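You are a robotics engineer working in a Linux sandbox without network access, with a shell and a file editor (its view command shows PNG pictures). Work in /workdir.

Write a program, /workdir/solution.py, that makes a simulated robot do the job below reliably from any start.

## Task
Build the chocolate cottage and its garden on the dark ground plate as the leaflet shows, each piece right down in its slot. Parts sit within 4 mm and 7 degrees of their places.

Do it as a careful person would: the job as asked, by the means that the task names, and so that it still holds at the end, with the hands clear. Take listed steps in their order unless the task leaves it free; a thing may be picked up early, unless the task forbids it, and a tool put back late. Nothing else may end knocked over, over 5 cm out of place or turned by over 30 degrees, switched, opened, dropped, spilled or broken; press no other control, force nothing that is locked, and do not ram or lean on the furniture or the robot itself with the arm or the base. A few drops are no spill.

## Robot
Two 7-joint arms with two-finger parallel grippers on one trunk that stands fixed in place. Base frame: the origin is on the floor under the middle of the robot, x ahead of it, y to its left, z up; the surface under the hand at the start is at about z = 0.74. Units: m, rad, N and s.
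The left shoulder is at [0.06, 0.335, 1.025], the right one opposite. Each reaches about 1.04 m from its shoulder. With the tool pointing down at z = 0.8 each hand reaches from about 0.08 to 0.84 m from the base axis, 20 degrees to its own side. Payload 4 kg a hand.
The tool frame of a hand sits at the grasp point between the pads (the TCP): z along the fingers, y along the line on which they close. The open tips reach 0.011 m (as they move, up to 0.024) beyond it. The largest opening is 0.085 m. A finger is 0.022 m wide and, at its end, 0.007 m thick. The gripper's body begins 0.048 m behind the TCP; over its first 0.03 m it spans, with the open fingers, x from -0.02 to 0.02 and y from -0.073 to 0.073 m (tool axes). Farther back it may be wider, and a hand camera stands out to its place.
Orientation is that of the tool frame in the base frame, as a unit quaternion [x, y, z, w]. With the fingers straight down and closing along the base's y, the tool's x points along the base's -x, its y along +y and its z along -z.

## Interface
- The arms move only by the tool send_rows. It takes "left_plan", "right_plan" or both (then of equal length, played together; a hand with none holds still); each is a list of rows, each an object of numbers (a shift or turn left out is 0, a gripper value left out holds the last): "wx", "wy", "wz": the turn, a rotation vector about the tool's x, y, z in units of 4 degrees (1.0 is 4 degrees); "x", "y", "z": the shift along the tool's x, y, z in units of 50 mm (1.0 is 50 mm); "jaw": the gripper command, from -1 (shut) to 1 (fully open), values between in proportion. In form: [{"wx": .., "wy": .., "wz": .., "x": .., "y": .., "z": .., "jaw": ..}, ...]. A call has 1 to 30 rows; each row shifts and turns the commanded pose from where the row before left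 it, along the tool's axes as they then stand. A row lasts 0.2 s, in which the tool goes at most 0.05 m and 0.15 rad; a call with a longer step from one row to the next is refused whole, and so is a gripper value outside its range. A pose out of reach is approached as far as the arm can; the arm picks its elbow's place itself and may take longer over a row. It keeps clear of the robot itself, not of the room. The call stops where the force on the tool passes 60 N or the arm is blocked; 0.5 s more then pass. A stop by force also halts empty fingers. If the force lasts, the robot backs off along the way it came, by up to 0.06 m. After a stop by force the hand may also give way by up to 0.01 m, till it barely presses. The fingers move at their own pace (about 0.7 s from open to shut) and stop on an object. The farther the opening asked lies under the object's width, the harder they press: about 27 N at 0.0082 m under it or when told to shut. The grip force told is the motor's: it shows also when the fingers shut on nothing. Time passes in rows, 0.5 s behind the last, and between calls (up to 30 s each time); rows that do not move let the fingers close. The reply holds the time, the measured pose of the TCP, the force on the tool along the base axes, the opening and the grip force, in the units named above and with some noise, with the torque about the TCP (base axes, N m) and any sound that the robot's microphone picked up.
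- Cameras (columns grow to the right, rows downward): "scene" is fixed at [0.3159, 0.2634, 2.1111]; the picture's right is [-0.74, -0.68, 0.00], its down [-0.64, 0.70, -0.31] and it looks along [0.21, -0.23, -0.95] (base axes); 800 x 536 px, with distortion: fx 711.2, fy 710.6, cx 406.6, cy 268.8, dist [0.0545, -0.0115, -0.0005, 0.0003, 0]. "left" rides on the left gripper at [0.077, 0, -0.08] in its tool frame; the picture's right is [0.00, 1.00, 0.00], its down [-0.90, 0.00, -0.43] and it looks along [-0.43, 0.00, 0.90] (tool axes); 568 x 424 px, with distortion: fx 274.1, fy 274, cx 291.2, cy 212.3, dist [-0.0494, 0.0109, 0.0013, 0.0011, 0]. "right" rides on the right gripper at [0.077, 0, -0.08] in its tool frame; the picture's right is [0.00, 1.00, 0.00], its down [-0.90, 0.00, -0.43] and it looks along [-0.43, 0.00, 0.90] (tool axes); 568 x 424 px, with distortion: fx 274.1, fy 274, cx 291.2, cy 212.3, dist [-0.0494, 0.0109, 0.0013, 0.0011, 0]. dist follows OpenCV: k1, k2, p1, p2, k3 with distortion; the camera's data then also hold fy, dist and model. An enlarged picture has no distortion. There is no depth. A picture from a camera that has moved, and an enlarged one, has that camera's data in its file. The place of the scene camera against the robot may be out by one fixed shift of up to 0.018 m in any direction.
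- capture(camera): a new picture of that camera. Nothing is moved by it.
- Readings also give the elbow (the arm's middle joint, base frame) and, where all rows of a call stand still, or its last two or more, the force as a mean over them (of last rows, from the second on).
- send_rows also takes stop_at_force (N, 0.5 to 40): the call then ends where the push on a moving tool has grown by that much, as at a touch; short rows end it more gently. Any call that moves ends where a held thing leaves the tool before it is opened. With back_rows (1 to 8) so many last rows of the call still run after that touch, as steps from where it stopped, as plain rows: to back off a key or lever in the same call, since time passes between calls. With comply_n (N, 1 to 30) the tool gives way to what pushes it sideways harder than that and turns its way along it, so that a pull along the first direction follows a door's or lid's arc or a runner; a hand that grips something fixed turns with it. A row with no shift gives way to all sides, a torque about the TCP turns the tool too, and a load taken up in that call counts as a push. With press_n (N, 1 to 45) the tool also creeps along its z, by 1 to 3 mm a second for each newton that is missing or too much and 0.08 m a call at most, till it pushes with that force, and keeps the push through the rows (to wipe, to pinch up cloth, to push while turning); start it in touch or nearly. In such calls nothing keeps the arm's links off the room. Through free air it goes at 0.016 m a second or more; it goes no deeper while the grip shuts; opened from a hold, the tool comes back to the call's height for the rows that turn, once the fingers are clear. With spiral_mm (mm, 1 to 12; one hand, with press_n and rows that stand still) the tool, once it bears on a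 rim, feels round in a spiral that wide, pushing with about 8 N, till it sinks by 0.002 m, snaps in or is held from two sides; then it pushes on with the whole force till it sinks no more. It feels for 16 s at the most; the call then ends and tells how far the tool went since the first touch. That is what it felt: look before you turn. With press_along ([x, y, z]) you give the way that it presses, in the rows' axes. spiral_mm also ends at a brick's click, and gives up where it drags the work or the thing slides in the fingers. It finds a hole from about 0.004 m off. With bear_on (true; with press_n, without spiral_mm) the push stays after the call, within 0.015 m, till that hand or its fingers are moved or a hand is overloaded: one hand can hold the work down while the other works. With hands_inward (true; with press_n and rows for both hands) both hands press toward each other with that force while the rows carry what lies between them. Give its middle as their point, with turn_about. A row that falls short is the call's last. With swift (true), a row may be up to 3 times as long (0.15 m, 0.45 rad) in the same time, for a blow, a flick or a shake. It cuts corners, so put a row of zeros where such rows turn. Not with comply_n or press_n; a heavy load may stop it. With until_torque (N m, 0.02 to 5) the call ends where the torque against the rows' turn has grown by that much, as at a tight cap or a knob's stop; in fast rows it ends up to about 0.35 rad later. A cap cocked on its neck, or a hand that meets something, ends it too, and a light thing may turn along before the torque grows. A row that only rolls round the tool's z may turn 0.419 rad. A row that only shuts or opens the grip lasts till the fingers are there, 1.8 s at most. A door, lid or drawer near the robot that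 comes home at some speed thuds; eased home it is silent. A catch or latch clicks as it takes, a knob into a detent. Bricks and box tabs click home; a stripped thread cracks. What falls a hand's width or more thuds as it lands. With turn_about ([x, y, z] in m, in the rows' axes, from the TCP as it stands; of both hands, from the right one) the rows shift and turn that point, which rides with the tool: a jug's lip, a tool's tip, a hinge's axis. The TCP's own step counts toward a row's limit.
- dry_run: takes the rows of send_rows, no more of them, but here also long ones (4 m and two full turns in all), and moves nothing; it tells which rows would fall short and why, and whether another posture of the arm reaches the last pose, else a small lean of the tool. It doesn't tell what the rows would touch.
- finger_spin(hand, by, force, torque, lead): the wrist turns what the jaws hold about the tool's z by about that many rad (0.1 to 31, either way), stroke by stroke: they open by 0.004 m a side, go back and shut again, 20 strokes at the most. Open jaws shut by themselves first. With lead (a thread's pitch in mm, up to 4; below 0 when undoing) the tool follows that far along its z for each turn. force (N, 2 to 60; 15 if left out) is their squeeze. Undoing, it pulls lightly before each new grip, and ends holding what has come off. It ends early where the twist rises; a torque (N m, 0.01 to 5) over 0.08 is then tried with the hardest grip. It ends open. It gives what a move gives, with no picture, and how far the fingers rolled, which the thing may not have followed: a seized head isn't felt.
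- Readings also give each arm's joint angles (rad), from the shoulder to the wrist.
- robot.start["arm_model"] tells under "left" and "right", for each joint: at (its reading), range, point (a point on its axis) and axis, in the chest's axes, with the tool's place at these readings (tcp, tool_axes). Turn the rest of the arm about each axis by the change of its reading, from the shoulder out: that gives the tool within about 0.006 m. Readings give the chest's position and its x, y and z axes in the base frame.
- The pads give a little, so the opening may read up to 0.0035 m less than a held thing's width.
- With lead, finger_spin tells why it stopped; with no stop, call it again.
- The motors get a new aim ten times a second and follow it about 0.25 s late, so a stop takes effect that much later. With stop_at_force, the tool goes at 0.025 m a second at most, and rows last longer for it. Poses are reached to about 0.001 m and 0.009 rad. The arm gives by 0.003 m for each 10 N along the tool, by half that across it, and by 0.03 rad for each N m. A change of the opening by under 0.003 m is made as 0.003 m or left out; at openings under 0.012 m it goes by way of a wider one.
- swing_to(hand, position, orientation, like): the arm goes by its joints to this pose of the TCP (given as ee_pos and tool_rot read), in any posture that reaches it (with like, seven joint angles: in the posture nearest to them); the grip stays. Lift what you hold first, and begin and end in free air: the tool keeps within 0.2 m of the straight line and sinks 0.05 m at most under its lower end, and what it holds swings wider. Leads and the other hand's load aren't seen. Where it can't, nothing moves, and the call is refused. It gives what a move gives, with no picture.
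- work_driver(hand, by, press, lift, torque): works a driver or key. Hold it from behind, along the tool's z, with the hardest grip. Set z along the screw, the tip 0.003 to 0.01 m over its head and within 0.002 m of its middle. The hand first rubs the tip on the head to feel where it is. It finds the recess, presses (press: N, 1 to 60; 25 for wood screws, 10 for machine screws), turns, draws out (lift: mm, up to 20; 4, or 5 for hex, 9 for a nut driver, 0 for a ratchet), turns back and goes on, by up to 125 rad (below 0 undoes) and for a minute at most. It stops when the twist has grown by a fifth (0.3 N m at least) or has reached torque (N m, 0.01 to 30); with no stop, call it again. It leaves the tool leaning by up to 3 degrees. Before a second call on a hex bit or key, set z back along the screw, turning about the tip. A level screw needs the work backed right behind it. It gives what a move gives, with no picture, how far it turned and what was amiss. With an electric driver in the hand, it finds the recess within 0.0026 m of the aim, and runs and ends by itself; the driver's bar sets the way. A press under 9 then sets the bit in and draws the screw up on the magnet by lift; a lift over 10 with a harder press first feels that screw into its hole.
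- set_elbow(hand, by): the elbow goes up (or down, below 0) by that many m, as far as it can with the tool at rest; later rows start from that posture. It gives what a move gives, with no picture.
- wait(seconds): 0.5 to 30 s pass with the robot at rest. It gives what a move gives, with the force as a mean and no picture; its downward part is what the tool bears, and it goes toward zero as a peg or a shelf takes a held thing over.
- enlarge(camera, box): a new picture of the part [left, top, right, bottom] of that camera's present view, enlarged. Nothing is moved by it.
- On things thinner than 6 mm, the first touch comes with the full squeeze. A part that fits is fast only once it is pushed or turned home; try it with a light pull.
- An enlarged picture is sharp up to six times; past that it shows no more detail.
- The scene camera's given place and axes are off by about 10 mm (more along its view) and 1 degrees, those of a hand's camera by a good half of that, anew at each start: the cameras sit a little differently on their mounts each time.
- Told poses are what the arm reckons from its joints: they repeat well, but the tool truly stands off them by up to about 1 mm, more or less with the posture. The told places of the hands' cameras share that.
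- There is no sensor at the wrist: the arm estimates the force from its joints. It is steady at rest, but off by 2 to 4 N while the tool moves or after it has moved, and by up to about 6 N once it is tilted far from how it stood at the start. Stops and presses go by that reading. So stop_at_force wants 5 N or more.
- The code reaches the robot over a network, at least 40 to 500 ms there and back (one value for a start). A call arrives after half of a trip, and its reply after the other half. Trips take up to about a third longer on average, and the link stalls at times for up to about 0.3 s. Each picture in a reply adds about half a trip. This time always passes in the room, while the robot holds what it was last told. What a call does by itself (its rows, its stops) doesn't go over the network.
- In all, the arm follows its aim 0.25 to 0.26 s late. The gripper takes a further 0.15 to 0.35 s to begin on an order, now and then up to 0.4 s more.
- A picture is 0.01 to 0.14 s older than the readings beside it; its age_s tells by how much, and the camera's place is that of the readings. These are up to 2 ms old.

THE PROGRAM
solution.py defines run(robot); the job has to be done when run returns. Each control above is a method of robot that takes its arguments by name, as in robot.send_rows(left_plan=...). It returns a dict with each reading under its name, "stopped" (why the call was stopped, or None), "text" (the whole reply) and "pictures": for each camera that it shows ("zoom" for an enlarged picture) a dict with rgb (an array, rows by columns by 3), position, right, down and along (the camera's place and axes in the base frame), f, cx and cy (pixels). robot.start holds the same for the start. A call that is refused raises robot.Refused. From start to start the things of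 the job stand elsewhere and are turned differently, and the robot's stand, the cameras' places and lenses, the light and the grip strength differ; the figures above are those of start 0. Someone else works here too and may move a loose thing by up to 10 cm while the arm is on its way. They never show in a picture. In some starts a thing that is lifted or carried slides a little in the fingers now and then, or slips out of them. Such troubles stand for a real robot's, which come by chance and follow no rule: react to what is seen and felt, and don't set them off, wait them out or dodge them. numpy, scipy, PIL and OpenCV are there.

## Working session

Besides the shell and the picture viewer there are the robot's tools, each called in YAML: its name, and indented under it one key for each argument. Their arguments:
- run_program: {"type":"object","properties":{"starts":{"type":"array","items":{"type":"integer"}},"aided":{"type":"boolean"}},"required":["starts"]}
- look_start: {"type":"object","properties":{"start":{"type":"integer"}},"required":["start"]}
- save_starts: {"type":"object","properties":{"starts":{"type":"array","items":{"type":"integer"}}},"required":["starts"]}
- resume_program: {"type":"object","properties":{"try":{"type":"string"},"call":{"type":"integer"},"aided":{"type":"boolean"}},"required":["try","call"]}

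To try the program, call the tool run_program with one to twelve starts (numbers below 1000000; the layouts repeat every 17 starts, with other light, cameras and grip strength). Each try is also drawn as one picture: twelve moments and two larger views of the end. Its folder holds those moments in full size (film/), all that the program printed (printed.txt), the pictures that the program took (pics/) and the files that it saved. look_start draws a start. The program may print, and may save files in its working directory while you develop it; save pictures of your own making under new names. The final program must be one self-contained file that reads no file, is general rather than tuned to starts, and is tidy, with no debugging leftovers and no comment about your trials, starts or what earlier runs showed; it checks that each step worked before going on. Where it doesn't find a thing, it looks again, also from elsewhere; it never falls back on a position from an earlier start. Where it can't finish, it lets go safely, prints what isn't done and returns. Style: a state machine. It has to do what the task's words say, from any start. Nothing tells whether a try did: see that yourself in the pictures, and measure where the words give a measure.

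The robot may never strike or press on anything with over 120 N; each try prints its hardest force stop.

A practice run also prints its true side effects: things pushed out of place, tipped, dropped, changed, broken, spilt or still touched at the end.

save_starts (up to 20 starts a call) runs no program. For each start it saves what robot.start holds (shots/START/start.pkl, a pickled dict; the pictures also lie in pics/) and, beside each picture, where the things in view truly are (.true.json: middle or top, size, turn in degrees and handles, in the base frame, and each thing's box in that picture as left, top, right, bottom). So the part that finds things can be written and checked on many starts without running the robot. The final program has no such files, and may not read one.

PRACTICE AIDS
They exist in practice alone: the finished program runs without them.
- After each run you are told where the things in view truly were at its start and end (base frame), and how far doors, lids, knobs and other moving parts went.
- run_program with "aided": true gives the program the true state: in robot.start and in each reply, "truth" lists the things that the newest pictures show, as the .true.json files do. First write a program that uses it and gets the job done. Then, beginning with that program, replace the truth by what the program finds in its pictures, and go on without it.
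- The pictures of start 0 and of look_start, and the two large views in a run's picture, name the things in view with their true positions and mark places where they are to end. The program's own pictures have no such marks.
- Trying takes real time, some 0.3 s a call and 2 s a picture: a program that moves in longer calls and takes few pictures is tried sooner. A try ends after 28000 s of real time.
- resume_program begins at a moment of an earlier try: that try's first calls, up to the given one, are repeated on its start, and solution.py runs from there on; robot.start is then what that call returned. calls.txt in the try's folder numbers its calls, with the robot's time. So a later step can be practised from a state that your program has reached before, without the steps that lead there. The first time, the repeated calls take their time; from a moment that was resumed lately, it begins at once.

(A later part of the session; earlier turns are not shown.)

run_program:
  starts: [73,74,75,76,77,78,79,80]

```text
start 73: the program ran to its end; ended at 1493 s after 855 calls; force stops 0; side effects: none; picture: runs/032_start73/film.png
truly, at the start (base frame, m): chocolate ground plate middle [0.666, -0.038, 0.748], turned -105.0 degrees; chocolate gable middle [0.723, 0.361, 0.792], turned -75.0 degrees; chocolate gable middle [0.675, 0.347, 0.792], turned -75.0 degrees; chocolate side wall middle [0.627, 0.334, 0.775], turned -75.0 degrees; chocolate side wall middle [0.579, 0.321, 0.775], turned -75.0 degrees; pink chocolate door middle [0.611, 0.205, 0.77], turned -75.0 degrees; chocolate chimney middle [0.741, 0.241, 0.799], turned -75.0 degrees; toadstool stalk middle [0.673, 0.222, 0.76], turned -75.0 degrees; lower tree half middle [0.664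, -0.259, 0.787], turned -84.0 degrees; upper tree half middle [0.673, -0.349, 0.794], turned -84.0 degrees; chocolate fence middle [0.614, -0.264, 0.762], turned -84.0 degrees; chocolate fence middle [0.623, -0.354, 0.762], turned -84.0 degrees; chocolate fence middle [0.564, -0.269, 0.762], turned -84.0 degrees; chocolate roof middle [0.783, -0.277, 0.749], turned -99.0 degrees; chocolate roof middle [0.778, -0.392, 0.749], turned -94.0 degrees; wafer roll middle [0.736, -0.488, 0.745], turned -104.0 degrees
truly, at the end (base frame, m): chocolate ground plate middle [0.666, -0.038, 0.748], turned -105.0 degrees; chocolate gable middle [0.641, -0.037, 0.796], turned -105.0 degrees; chocolate gable middle [0.73, -0.061, 0.796], turned -105.0 degrees; chocolate side wall middle [0.695, -0.016, 0.779], turned -15.0 degrees; chocolate side wall middle [0.677, -0.082, 0.779], turned -15.0 degrees; pink chocolate door middle [0.631, -0.034, 0.774], turned -105.0 degrees; chocolate chimney middle [0.685, -0.123, 0.803], turned -105.0 degrees; toadstool stalk middle [0.615, -0.122, 0.764], turned -104.0 degrees; lower tree half middle [0.712, 0.038, 0.791], turned -105.0 degrees; upper tree half middle [0.712, 0.038, 0.798], turned 165.0 degrees; chocolate fence middle [0.618, 0.068, 0.766], turned -105.0 degrees; chocolate fence middle [0.582, -0.067, 0.766], turned -105.0 degrees; chocolate fence middle [0.605, 0.02, 0.766], turned -105.0 degrees; chocolate roof middle [0.692, -0.027, 0.824], turned 75.0 degrees; chocolate roof middle [0.679, -0.071, 0.824], turned -105.0 degrees; wafer roll middle [0.685, -0.049, 0.85], turned -105.0 degrees
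The back gable is in its place.
The front gable is in its place.
The right wall is in its place.
The left wall is in its place.
The chimney is in its place.
The door is in its place.
The right roof is in its place.
The left roof is in its place.
The chimney top is in its place.
The wafer roll is in its place.
The toadstool stalk is in its place.
The lower tree half is in its place.
The toadstool hat is in its place.
The upper tree half is in its place.
The middle fence is in its place.
The left fence is in its place.
The right fence is in its place.
The cottage and its garden are built.
END t 1492.8 calls 855 pics 259 cpu 227

start 74: the program ran to its end; ended at 2270 s after 1278 calls; force stops 0; side effects: none; picture: runs/032_start74/film.png
truly, at the start (base frame, m): chocolate ground plate middle [0.682, -0.074, 0.748], turned -94.0 degrees; chocolate gable middle [0.711, 0.324, 0.792], turned -89.0 degrees; chocolate gable middle [0.661, 0.323, 0.792], turned -89.0 degrees; chocolate side wall middle [0.611, 0.322, 0.775], turned -89.0 degrees; chocolate side wall middle [0.561, 0.321, 0.775], turned -89.0 degrees; pink chocolate door middle [0.563, 0.202, 0.77], turned -89.0 degrees; chocolate chimney middle [0.698, 0.204, 0.799], turned -89.0 degrees; toadstool stalk middle [0.628, 0.203, 0.76], turned -89.0 degrees; lower tree half middle [0.643, -0.312, 0.787], turned -73.0 degrees; upper tree half middle [0.669, -0.398, 0.794], turned -73.0 degrees; chocolate fence middle [0.595, -0.326, 0.762], turned -73.0 degrees; chocolate fence middle [0.621, -0.412, 0.762], turned -73.0 degrees; chocolate fence middle [0.547, -0.34, 0.762], turned -73.0 degrees; chocolate roof middle [0.782, -0.262, 0.749], turned -91.0 degrees; chocolate roof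 middle [0.853, -0.375, 0.749], turned -95.0 degrees; wafer roll middle [0.85, -0.478, 0.745], turned -101.0 degrees
truly, at the end (base frame, m): chocolate ground plate middle [0.677, -0.071, 0.748], turned -95.0 degrees; chocolate gable middle [0.653, -0.074, 0.796], turned -95.0 degrees; chocolate gable middle [0.744, -0.081, 0.796], turned -95.0 degrees; chocolate side wall middle [0.696, -0.111, 0.779], turned -5.0 degrees; pink chocolate door middle [0.642, -0.072, 0.774], turned -95.0 degrees; chocolate chimney middle [0.71, -0.151, 0.803], turned -95.0 degrees; toadstool stalk middle [0.641, -0.162, 0.764], turned -110.0 degrees; lower tree half middle [0.709, 0.013, 0.791], turned 85.0 degrees; upper tree half middle [0.71, 0.013, 0.798], turned -5.0 degrees; chocolate fence middle [0.611, 0.025, 0.766], turned 85.0 degrees; chocolate fence middle [0.599, -0.114, 0.766], turned 85.0 degrees; chocolate fence middle [0.607, -0.024, 0.766], turned -95.0 degrees; chocolate roof middle [0.696, -0.1, 0.824], turned -95.0 degrees; chocolate roof middle [0.701, -0.055, 0.823], turned 85.0 degrees; wafer roll middle [0.699, -0.077, 0.85], turned -95.0 degrees; chimney top middle [0.711, -0.15, 0.858], turned -136.0 degrees
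The back gable is in its place.
The front gable is in its place.
The right wall is in its place.
The back gable is in its place.
The left wall is in its place.
The chimney is in its place.
Setback in INSERT: the door does not go in
The door is in its place.
The right roof is in its place.
The left roof is in its place.
The chimney top is in its place.
The wafer roll is in its place.
The toadstool stalk is in its place.
The lower tree half is in its place.
The toadstool hat is in its place.
The upper tree half is in its place.
The middle fence is in its place.
The left fence is in its place.
The right fence is in its place.
The cottage and its garden are built.
END t 2270.3 calls 1278 pics 516 cpu 454

start 75: the program ran to its end; ended at 567 s after 230 calls; force stops 0; side effects: none; picture: runs/032_start75/film.png
truly, at the start (base frame, m): chocolate ground plate middle [0.674, -0.057, 0.748], turned -90.0 degrees; chocolate gable middle [0.694, 0.29, 0.792], turned -89.0 degrees; chocolate gable middle [0.644, 0.289, 0.792], turned -89.0 degrees; chocolate side wall middle [0.594, 0.289, 0.775], turned -89.0 degrees; chocolate side wall middle [0.544, 0.288, 0.775], turned -89.0 degrees; pink chocolate door middle [0.546, 0.168, 0.77], turned -89.0 degrees; chocolate chimney middle [0.681, 0.17, 0.799], turned -89.0 degrees; toadstool stalk middle [0.611, 0.169, 0.76], turned -89.0 degrees; lower tree half middle [0.668, -0.336, 0.787], turned -99.0 degrees; upper tree half middle [0.654, -0.425, 0.794], turned -99.0 degrees; chocolate fence middle [0.619, -0.328, 0.762], turned -99.0 degrees; chocolate fence middle [0.605, -0.417, 0.762], turned -99.0 degrees; chocolate fence middle [0.569, -0.321, 0.762], turned -99.0 degrees; chocolate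 roof middle [0.786, -0.275, 0.749], turned -77.0 degrees; chocolate roof middle [0.807, -0.376, 0.749], turned -103.0 degrees; wafer roll middle [0.822, -0.474, 0.745], turned -115.0 degrees
truly, at the end (base frame, m): chocolate ground plate middle [0.674, -0.057, 0.748], turned -90.0 degrees; chocolate gable middle [0.65, -0.062, 0.796], turned -90.0 degrees; chocolate gable middle [0.742, -0.062, 0.796], turned -90.0 degrees; chocolate side wall middle [0.696, -0.096, 0.779], turned 0.0 degrees; chocolate side wall middle [0.571, 0.289, 0.756], turned -89.0 degrees; pink chocolate door middle [0.546, 0.168, 0.77], turned -89.0 degrees; chocolate chimney middle [0.681, 0.17, 0.799], turned -89.0 degrees; toadstool stalk middle [0.611, 0.169, 0.76], turned -89.0 degrees; lower tree half middle [0.668, -0.336, 0.787], turned -99.0 degrees; upper tree half middle [0.654, -0.425, 0.794], turned -99.0 degrees; chocolate fence middle [0.619, -0.328, 0.762], turned -99.0 degrees; chocolate fence middle [0.605, -0.417, 0.762], turned -99.0 degrees; chocolate fence middle [0.569, -0.321, 0.762], turned -99.0 degrees; chocolate roof middle [0.786, -0.275, 0.749], turned -77.0 degrees; chocolate roof middle [0.807, -0.376, 0.749], turned -103.0 degrees; wafer roll middle [0.822, -0.474, 0.745], turned -115.0 degrees
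The back gable is in its place.
The front gable is in its place.
Setback in CARRY: the side wall slipped out of the left hand
The right wall is in its place.
Setback in CHOOSE: no grip takes the left wall to its place
Setback in CHOOSE: no grip takes the left wall to its place
END t 565.8 calls 230 pics 91 cpu 77

start 76: the program ran to its end; ended at 1705 s after 822 calls; force stops 0; side effects: none; picture: runs/032_start76/film.png
truly, at the start (base frame, m): chocolate ground plate middle [0.685, -0.059, 0.748], turned -81.0 degrees; chocolate gable middle [0.723, 0.297, 0.792], turned -89.0 degrees; chocolate gable middle [0.673, 0.296, 0.792], turned -89.0 degrees; chocolate side wall middle [0.623, 0.295, 0.775], turned -89.0 degrees; chocolate side wall middle [0.573, 0.295, 0.775], turned -89.0 degrees; pink chocolate door middle [0.575, 0.175, 0.77], turned -89.0 degrees; chocolate chimney middle [0.71, 0.177, 0.799], turned -89.0 degrees; toadstool stalk middle [0.64, 0.176, 0.76], turned -89.0 degrees; lower tree half middle [0.648, -0.298, 0.787], turned -88.0 degrees; upper tree half middle [0.652, -0.388, 0.794], turned -88.0 degrees; chocolate fence middle [0.598, -0.3, 0.762], turned -88.0 degrees; chocolate fence middle [0.602, -0.39, 0.762], turned -88.0 degrees; chocolate fence middle [0.548, -0.302, 0.762], turned -88.0 degrees; chocolate roof middle [0.757, -0.288, 0.749], turned -83.0 degrees; chocolate roof middle [0.774, -0.384, 0.749], turned -75.0 degrees; wafer roll middle [0.67, -0.489, 0.745], turned -117.0 degrees
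truly, at the end (base frame, m): chocolate ground plate middle [0.685, -0.059, 0.748], turned -81.0 degrees; chocolate gable middle [0.662, -0.067, 0.796], turned -81.0 degrees; chocolate gable middle [0.753, -0.053, 0.796], turned -81.0 degrees; chocolate side wall middle [0.703, -0.027, 0.779], turned 9.0 degrees; chocolate side wall middle [0.713, -0.094, 0.779], turned 9.0 degrees; pink chocolate door middle [0.652, -0.069, 0.774], turned -81.0 degrees; chocolate chimney middle [0.737, -0.128, 0.803], turned -171.0 degrees; toadstool stalk middle [0.672, -0.156, 0.764], turned -96.0 degrees; lower tree half middle [0.696, 0.03, 0.791], turned -81.0 degrees; upper tree half middle [0.696, 0.03, 0.798], turned -171.0 degrees; chocolate fence middle [0.598, 0.019, 0.766], turned -82.0 degrees; chocolate fence middle [0.62, -0.12, 0.766], turned -81.0 degrees; chocolate fence middle [0.606, -0.03, 0.766], turned -81.0 degrees; chocolate roof middle [0.71, -0.083, 0.824], turned -81.0 degrees; chocolate roof middle [0.703, -0.038, 0.824], turned 99.0 degrees; wafer roll middle [0.707, -0.06, 0.85], turned -81.0 degrees
The back gable is in its place.
The front gable is in its place.
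The right wall is in its place.
The left wall is in its place.
The chimney is in its place.
The door is in its place.
The right roof is in its place.
The left roof is in its place.
The chimney top is in its place.
The wafer roll is in its place.
The toadstool stalk is in its place.
The lower tree half is in its place.
The toadstool hat is in its place.
The upper tree half is in its place.
The middle fence is in its place.
The left fence is in its place.
The right fence is in its place.
The cottage and its garden are built.
END t 1704.7 calls 822 pics 260 cpu 223

start 77: the program ran to its end; ended at 1574 s after 834 calls; force stops 0; side effects: none; picture: runs/032_start77/film.png
truly, at the start (base frame, m): chocolate ground plate middle [0.697, -0.046, 0.748], turned -76.0 degrees; chocolate gable middle [0.735, 0.346, 0.792], turned -74.0 degrees; chocolate gable middle [0.687, 0.332, 0.792], turned -74.0 degrees; chocolate side wall middle [0.639, 0.319, 0.775], turned -74.0 degrees; chocolate side wall middle [0.59, 0.305, 0.775], turned -74.0 degrees; pink chocolate door middle [0.623, 0.19, 0.77], turned -74.0 degrees; chocolate chimney middle [0.753, 0.226, 0.799], turned -74.0 degrees; toadstool stalk middle [0.686, 0.207, 0.76], turned -74.0 degrees; lower tree half middle [0.657, -0.305, 0.787], turned -102.0 degrees; upper tree half middle [0.639, -0.393, 0.794], turned -102.0 degrees; chocolate fence middle [0.608, -0.294, 0.762], turned -102.0 degrees; chocolate fence middle [0.59, -0.382, 0.762], turned -102.0 degrees; chocolate fence middle [0.559, -0.284, 0.762], turned -102.0 degrees; chocolate roof middle [0.777, -0.266, 0.749], turned -89.0 degrees; chocolate roof middle [0.852, -0.359, 0.749], turned -107.0 degrees; wafer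 roll middle [0.761, -0.462, 0.745], turned -111.0 degrees
truly, at the end (base frame, m): chocolate ground plate middle [0.697, -0.046, 0.748], turned -76.0 degrees; chocolate gable middle [0.675, -0.057, 0.796], turned -75.0 degrees; chocolate gable middle [0.764, -0.034, 0.796], turned -76.0 degrees; chocolate side wall middle [0.728, -0.079, 0.779], turned 14.0 degrees; pink chocolate door middle [0.665, -0.059, 0.774], turned -76.0 degrees; chocolate chimney middle [0.755, -0.111, 0.803], turned -76.0 degrees; toadstool stalk middle [0.693, -0.144, 0.764], turned -75.0 degrees; lower tree half middle [0.7, 0.043, 0.791], turned -76.0 degrees; upper tree half middle [0.7, 0.044, 0.798], turned -166.0 degrees; chocolate fence middle [0.638, -0.113, 0.766], turned -76.0 degrees; chocolate fence middle [0.603, 0.023, 0.766], turned -76.0 degrees; chocolate fence middle [0.616, -0.026, 0.766], turned -75.0 degrees; chocolate roof middle [0.725, -0.068, 0.824], turned -75.0 degrees; chocolate roof middle [0.713, -0.024, 0.824], turned 105.0 degrees; wafer roll middle [0.719, -0.046, 0.85], turned -75.0 degrees; chimney top middle [0.755, -0.112, 0.858], turned -67.0 degrees
The back gable is in its place.
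The front gable is in its place.
The right wall is in its place.
The left wall is in its place.
The chimney is in its place.
The door is in its place.
The right roof is in its place.
The left roof is in its place.
The chimney top is in its place.
The wafer roll is in its place.
The toadstool stalk is in its place.
The lower tree half is in its place.
The toadstool hat is in its place.
The upper tree half is in its place.
The middle fence is in its place.
The left fence is in its place.
The right fence is in its place.
The cottage and its garden are built.
END t 1574.1 calls 834 pics 243 cpu 209

start 78: the program ran to its end; ended at 1767 s after 802 calls; force stops 0; side effects: none; picture: runs/032_start78/film.png
truly, at the start (base frame, m): chocolate ground plate middle [0.669, -0.074, 0.748], turned -93.0 degrees; chocolate gable middle [0.71, 0.306, 0.792], turned -83.0 degrees; chocolate gable middle [0.661, 0.3, 0.792], turned -83.0 degrees; chocolate side wall middle [0.611, 0.294, 0.775], turned -83.0 degrees; chocolate side wall middle [0.561, 0.288, 0.775], turned -83.0 degrees; pink chocolate door middle [0.576, 0.169, 0.77], turned -83.0 degrees; chocolate chimney middle [0.71, 0.185, 0.799], turned -83.0 degrees; toadstool stalk middle [0.64, 0.177, 0.76], turned -83.0 degrees; lower tree half middle [0.668, -0.318, 0.787], turned -97.0 degrees; upper tree half middle [0.658, -0.407, 0.794], turned -97.0 degrees; chocolate fence middle [0.619, -0.312, 0.762], turned -97.0 degrees; chocolate fence middle [0.608, -0.401, 0.762], turned -97.0 degrees; chocolate fence middle [0.569, -0.306, 0.762], turned -97.0 degrees; chocolate roof middle [0.78, -0.282, 0.749], turned -83.0 degrees; chocolate roof middle [0.79, -0.372, 0.749], turned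 -84.0 degrees; wafer roll middle [0.897, -0.463, 0.745], turned -60.0 degrees
truly, at the end (base frame, m): chocolate ground plate middle [0.669, -0.074, 0.748], turned -93.0 degrees; chocolate gable middle [0.645, -0.078, 0.796], turned -93.0 degrees; chocolate gable middle [0.737, -0.083, 0.796], turned -93.0 degrees; chocolate side wall middle [0.693, -0.046, 0.779], turned -3.0 degrees; chocolate side wall middle [0.689, -0.114, 0.779], turned -3.0 degrees; pink chocolate door middle [0.635, -0.077, 0.774], turned -93.0 degrees; chocolate chimney middle [0.705, -0.153, 0.803], turned -93.0 degrees; toadstool stalk middle [0.637, -0.166, 0.764], turned -93.0 degrees; lower tree half middle [0.699, 0.011, 0.791], turned -93.0 degrees; upper tree half middle [0.699, 0.011, 0.798], turned 177.0 degrees; chocolate fence middle [0.593, -0.12, 0.766], turned -93.0 degrees; chocolate fence middle [0.6, 0.02, 0.766], turned -93.0 degrees; chocolate fence middle [0.598, -0.03, 0.766], turned -93.0 degrees; chocolate roof middle [0.69, -0.103, 0.824], turned -93.0 degrees; chocolate roof middle [0.692, -0.058, 0.824], turned 87.0 degrees; wafer roll middle [0.691, -0.08, 0.85], turned -93.0 degrees
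The back gable is in its place.
The front gable is in its place.
The right wall is in its place.
The left wall is in its place.
The chimney is in its place.
The door is in its place.
The right roof is in its place.
The left roof is in its place.
The chimney top is in its place.
The wafer roll is in its place.
The toadstool stalk is in its place.
The lower tree half is in its place.
The toadstool hat is in its place.
The upper tree half is in its place.
The middle fence is in its place.
The left fence is in its place.
The right fence is in its place.
The cottage and its garden are built.
END t 1767.2 calls 802 pics 245 cpu 212

start 79: the program ran to its end; ended at 1604 s after 851 calls; force stops 0; side effects: none; picture: runs/032_start79/film.png
truly, at the start (base frame, m): chocolate ground plate middle [0.663, -0.052, 0.748], turned -101.0 degrees; chocolate gable middle [0.747, 0.33, 0.792], turned -86.0 degrees; chocolate gable middle [0.698, 0.327, 0.792], turned -86.0 degrees; chocolate side wall middle [0.648, 0.324, 0.775], turned -86.0 degrees; chocolate side wall middle [0.598, 0.32, 0.775], turned -86.0 degrees; pink chocolate door middle [0.606, 0.201, 0.77], turned -86.0 degrees; chocolate chimney middle [0.74, 0.209, 0.799], turned -86.0 degrees; toadstool stalk middle [0.671, 0.205, 0.76], turned -86.0 degrees; lower tree half middle [0.638, -0.295, 0.787], turned -89.0 degrees; upper tree half middle [0.64, -0.385, 0.794], turned -89.0 degrees; chocolate fence middle [0.588, -0.297, 0.762], turned -89.0 degrees; chocolate fence middle [0.59, -0.386, 0.762], turned -89.0 degrees; chocolate fence middle [0.538, -0.298, 0.762], turned -89.0 degrees; chocolate roof middle [0.801, -0.275, 0.749], turned -68.0 degrees; chocolate roof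 middle [0.792, -0.393, 0.749], turned -95.0 degrees; wafer roll middle [0.739, -0.481, 0.745], turned -122.0 degrees
truly, at the end (base frame, m): chocolate ground plate middle [0.663, -0.052, 0.748], turned -101.0 degrees; chocolate gable middle [0.638, -0.053, 0.796], turned -101.0 degrees; chocolate gable middle [0.729, -0.07, 0.796], turned -101.0 degrees; chocolate side wall middle [0.69, -0.028, 0.779], turned -11.0 degrees; chocolate side wall middle [0.677, -0.095, 0.779], turned -11.0 degrees; pink chocolate door middle [0.628, -0.051, 0.774], turned -101.0 degrees; chocolate chimney middle [0.687, -0.136, 0.803], turned -101.0 degrees; toadstool stalk middle [0.618, -0.139, 0.764], turned -101.0 degrees; lower tree half middle [0.704, 0.027, 0.791], turned -101.0 degrees; upper tree half middle [0.703, 0.027, 0.798], turned 169.0 degrees; chocolate fence middle [0.608, 0.05, 0.766], turned -101.0 degrees; chocolate fence middle [0.581, -0.087, 0.766], turned -101.0 degrees; chocolate fence middle [0.597, 0.001, 0.766], turned -101.0 degrees; chocolate roof middle [0.686, -0.039, 0.824], turned 79.0 degrees; chocolate roof middle [0.679, -0.084, 0.824], turned -101.0 degrees; wafer roll middle [0.684, -0.062, 0.85], turned -101.0 degrees
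The back gable is in its place.
The front gable is in its place.
The right wall is in its place.
The left wall is in its place.
The chimney is in its place.
The door is in its place.
The right roof is in its place.
The left roof is in its place.
The chimney top is in its place.
The wafer roll is in its place.
The toadstool stalk is in its place.
The lower tree half is in its place.
The toadstool hat is in its place.
The upper tree half is in its place.
The middle fence is in its place.
The left fence is in its place.
The right fence is in its place.
The cottage and its garden are built.
END t 1603.4 calls 851 pics 249 cpu 229

start 80: the program ran to its end; ended at 1450 s after 820 calls; force stops 0; side effects: none; picture: runs/032_start80/film.png
truly, at the start (base frame, m): chocolate ground plate middle [0.669, -0.032, 0.748], turned -95.0 degrees; chocolate gable middle [0.764, 0.335, 0.792], turned -96.0 degrees; chocolate gable middle [0.714, 0.34, 0.792], turned -96.0 degrees; chocolate side wall middle [0.665, 0.346, 0.775], turned -96.0 degrees; chocolate side wall middle [0.615, 0.352, 0.775], turned -96.0 degrees; pink chocolate door middle [0.601, 0.232, 0.77], turned -96.0 degrees; chocolate chimney middle [0.736, 0.217, 0.799], turned -96.0 degrees; toadstool stalk middle [0.666, 0.225, 0.76], turned -96.0 degrees; lower tree half middle [0.66, -0.302, 0.787], turned -83.0 degrees; upper tree half middle [0.671, -0.392, 0.794], turned -83.0 degrees; chocolate fence middle [0.61, -0.309, 0.762], turned -83.0 degrees; chocolate fence middle [0.621, -0.398, 0.762], turned -83.0 degrees; chocolate fence middle [0.561, -0.315, 0.762], turned -83.0 degrees; chocolate roof middle [0.821, -0.244, 0.749], turned -103.0 degrees; chocolate roof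 middle [0.79, -0.338, 0.749], turned -93.0 degrees; wafer roll middle [0.663, -0.498, 0.745], turned -83.0 degrees
truly, at the end (base frame, m): chocolate ground plate middle [0.669, -0.032, 0.748], turned -95.0 degrees; chocolate gable middle [0.645, -0.035, 0.796], turned -95.0 degrees; chocolate gable middle [0.737, -0.043, 0.796], turned 85.0 degrees; chocolate side wall middle [0.688, -0.073, 0.779], turned -5.0 degrees; pink chocolate door middle [0.635, -0.034, 0.774], turned -95.0 degrees; chocolate chimney middle [0.703, -0.112, 0.803], turned -94.0 degrees; toadstool stalk middle [0.633, -0.124, 0.764], turned -111.0 degrees; lower tree half middle [0.702, 0.051, 0.791], turned -95.0 degrees; upper tree half middle [0.702, 0.051, 0.798], turned -5.0 degrees; chocolate fence middle [0.604, 0.064, 0.766], turned -95.0 degrees; chocolate fence middle [0.592, -0.076, 0.766], turned 85.0 degrees; chocolate fence middle [0.599, 0.014, 0.766], turned -95.0 degrees; chocolate roof middle [0.693, -0.016, 0.824], turned 85.0 degrees; chocolate roof middle [0.689, -0.062, 0.824], turned -95.0 degrees; wafer roll middle [0.69, -0.039, 0.85], turned -95.0 degrees; chimney top middle [0.702, -0.113, 0.858], turned -113.0 degrees
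The back gable is in its place.
The front gable is in its place.
The right wall is in its place.
The left wall is in its place.
The chimney is in its place.
The door is in its place.
The right roof is in its place.
The left roof is in its place.
The chimney top is in its place.
The wafer roll is in its place.
The toadstool stalk is in its place.
The lower tree half is in its place.
The toadstool hat is in its place.
The upper tree half is in its place.
The middle fence is in its place.
The left fence is in its place.
The right fence is in its place.
The cottage and its garden are built.
END t 1449.7 calls 820 pics 252 cpu 220
```

```bash
cd /workdir; ls; wc -l src/*; python3 sm.py 032_start75 | cut -c1-220 | tail -60
```

```text
build.py
cal0.pkl
crop.py
dev_cal.py
dev_core.py
dev_drop.py
dev_drop2.py
dev_find.py
dev_hunts.py
dev_hunts2.py
dev_ident.py
dev_inject.py
dev_log.py
dev_m1.py
dev_m2.py
dev_m3.py
dev_m4.py
dev_pad.py
dev_plan.py
dev_plan2.py
dev_push.py
dev_rect.py
dev_route.py
ed.py
exp1.py
exp2.py
exp3.py
exp_head.py
hunts
lg.py
lib0.py
mkresume.py
mont.py
old
pics
rect.py
replay.py
runs
shots
sm.py
solution.py
src
start0
tl.py
truth.py
v
vw.py
   312 src/a_geometry.py
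   277 src/b_parts.py
    97 src/c_arm.py
   218 src/d_vision.py
   102 src/d_vision2.py
   132 src/d_vision3.py
   240 src/e_rig.py
   258 src/f_plan.py
   116 src/f_plan2.py
    99 src/f_plan3.py
   149 src/g_route.py
   388 src/h_cell.py
   407 src/i_job.py
  2795 total
# 032_start75
 1SURVEY
2 back gable t104: 2.1 l w8 45 0 131 -> l w8 45 0 40  6.5 | 44/1.6 A 12/0.4 I -1/0.4 SEAT[-0.1 0.09 -0.28 -0.08 -0.04 0. ]
10 front gable t161: 0.8 l w8 30 0 131 -> l w8 30 0 116  1.0 | 116/1.4 A 11/0.7 I -0/0.7 SEAT[ 0.13 0.04 -0.19 -0.05 0.07 0.2 ]
18 right wall t222: 1.5 l w8 30 0 83 -> l w8 30 0 116  5.5 |* !!21 SETBACK the side wall slipped out of the left hand 22RECOVER
23 right wall t252: 24SURVEY
25 right wall t337: 26SURVEY
27 right wall t404: 28INSPECT
29 right wall t476: 1.8 l w8 32 35 72 -> l w8 30 0 116  3.4 | 121/1.8 A 62/2.6 67/0.7 I 61/0.8 A 62/0.7 I 55/0.9 A 55/0.4 I 11/0.3 A I 0/0.2 SEAT[ 0.02 0.16 -0.03 -0.07 0.03 -0.18]
43 left wall t566: !!43 SETBACK no grip takes the left wall to its place 44RECOVER
45 left wall t566: !!45 SETBACK no grip takes the left wall to its place 46RECOVER
47 left wall t566:
```

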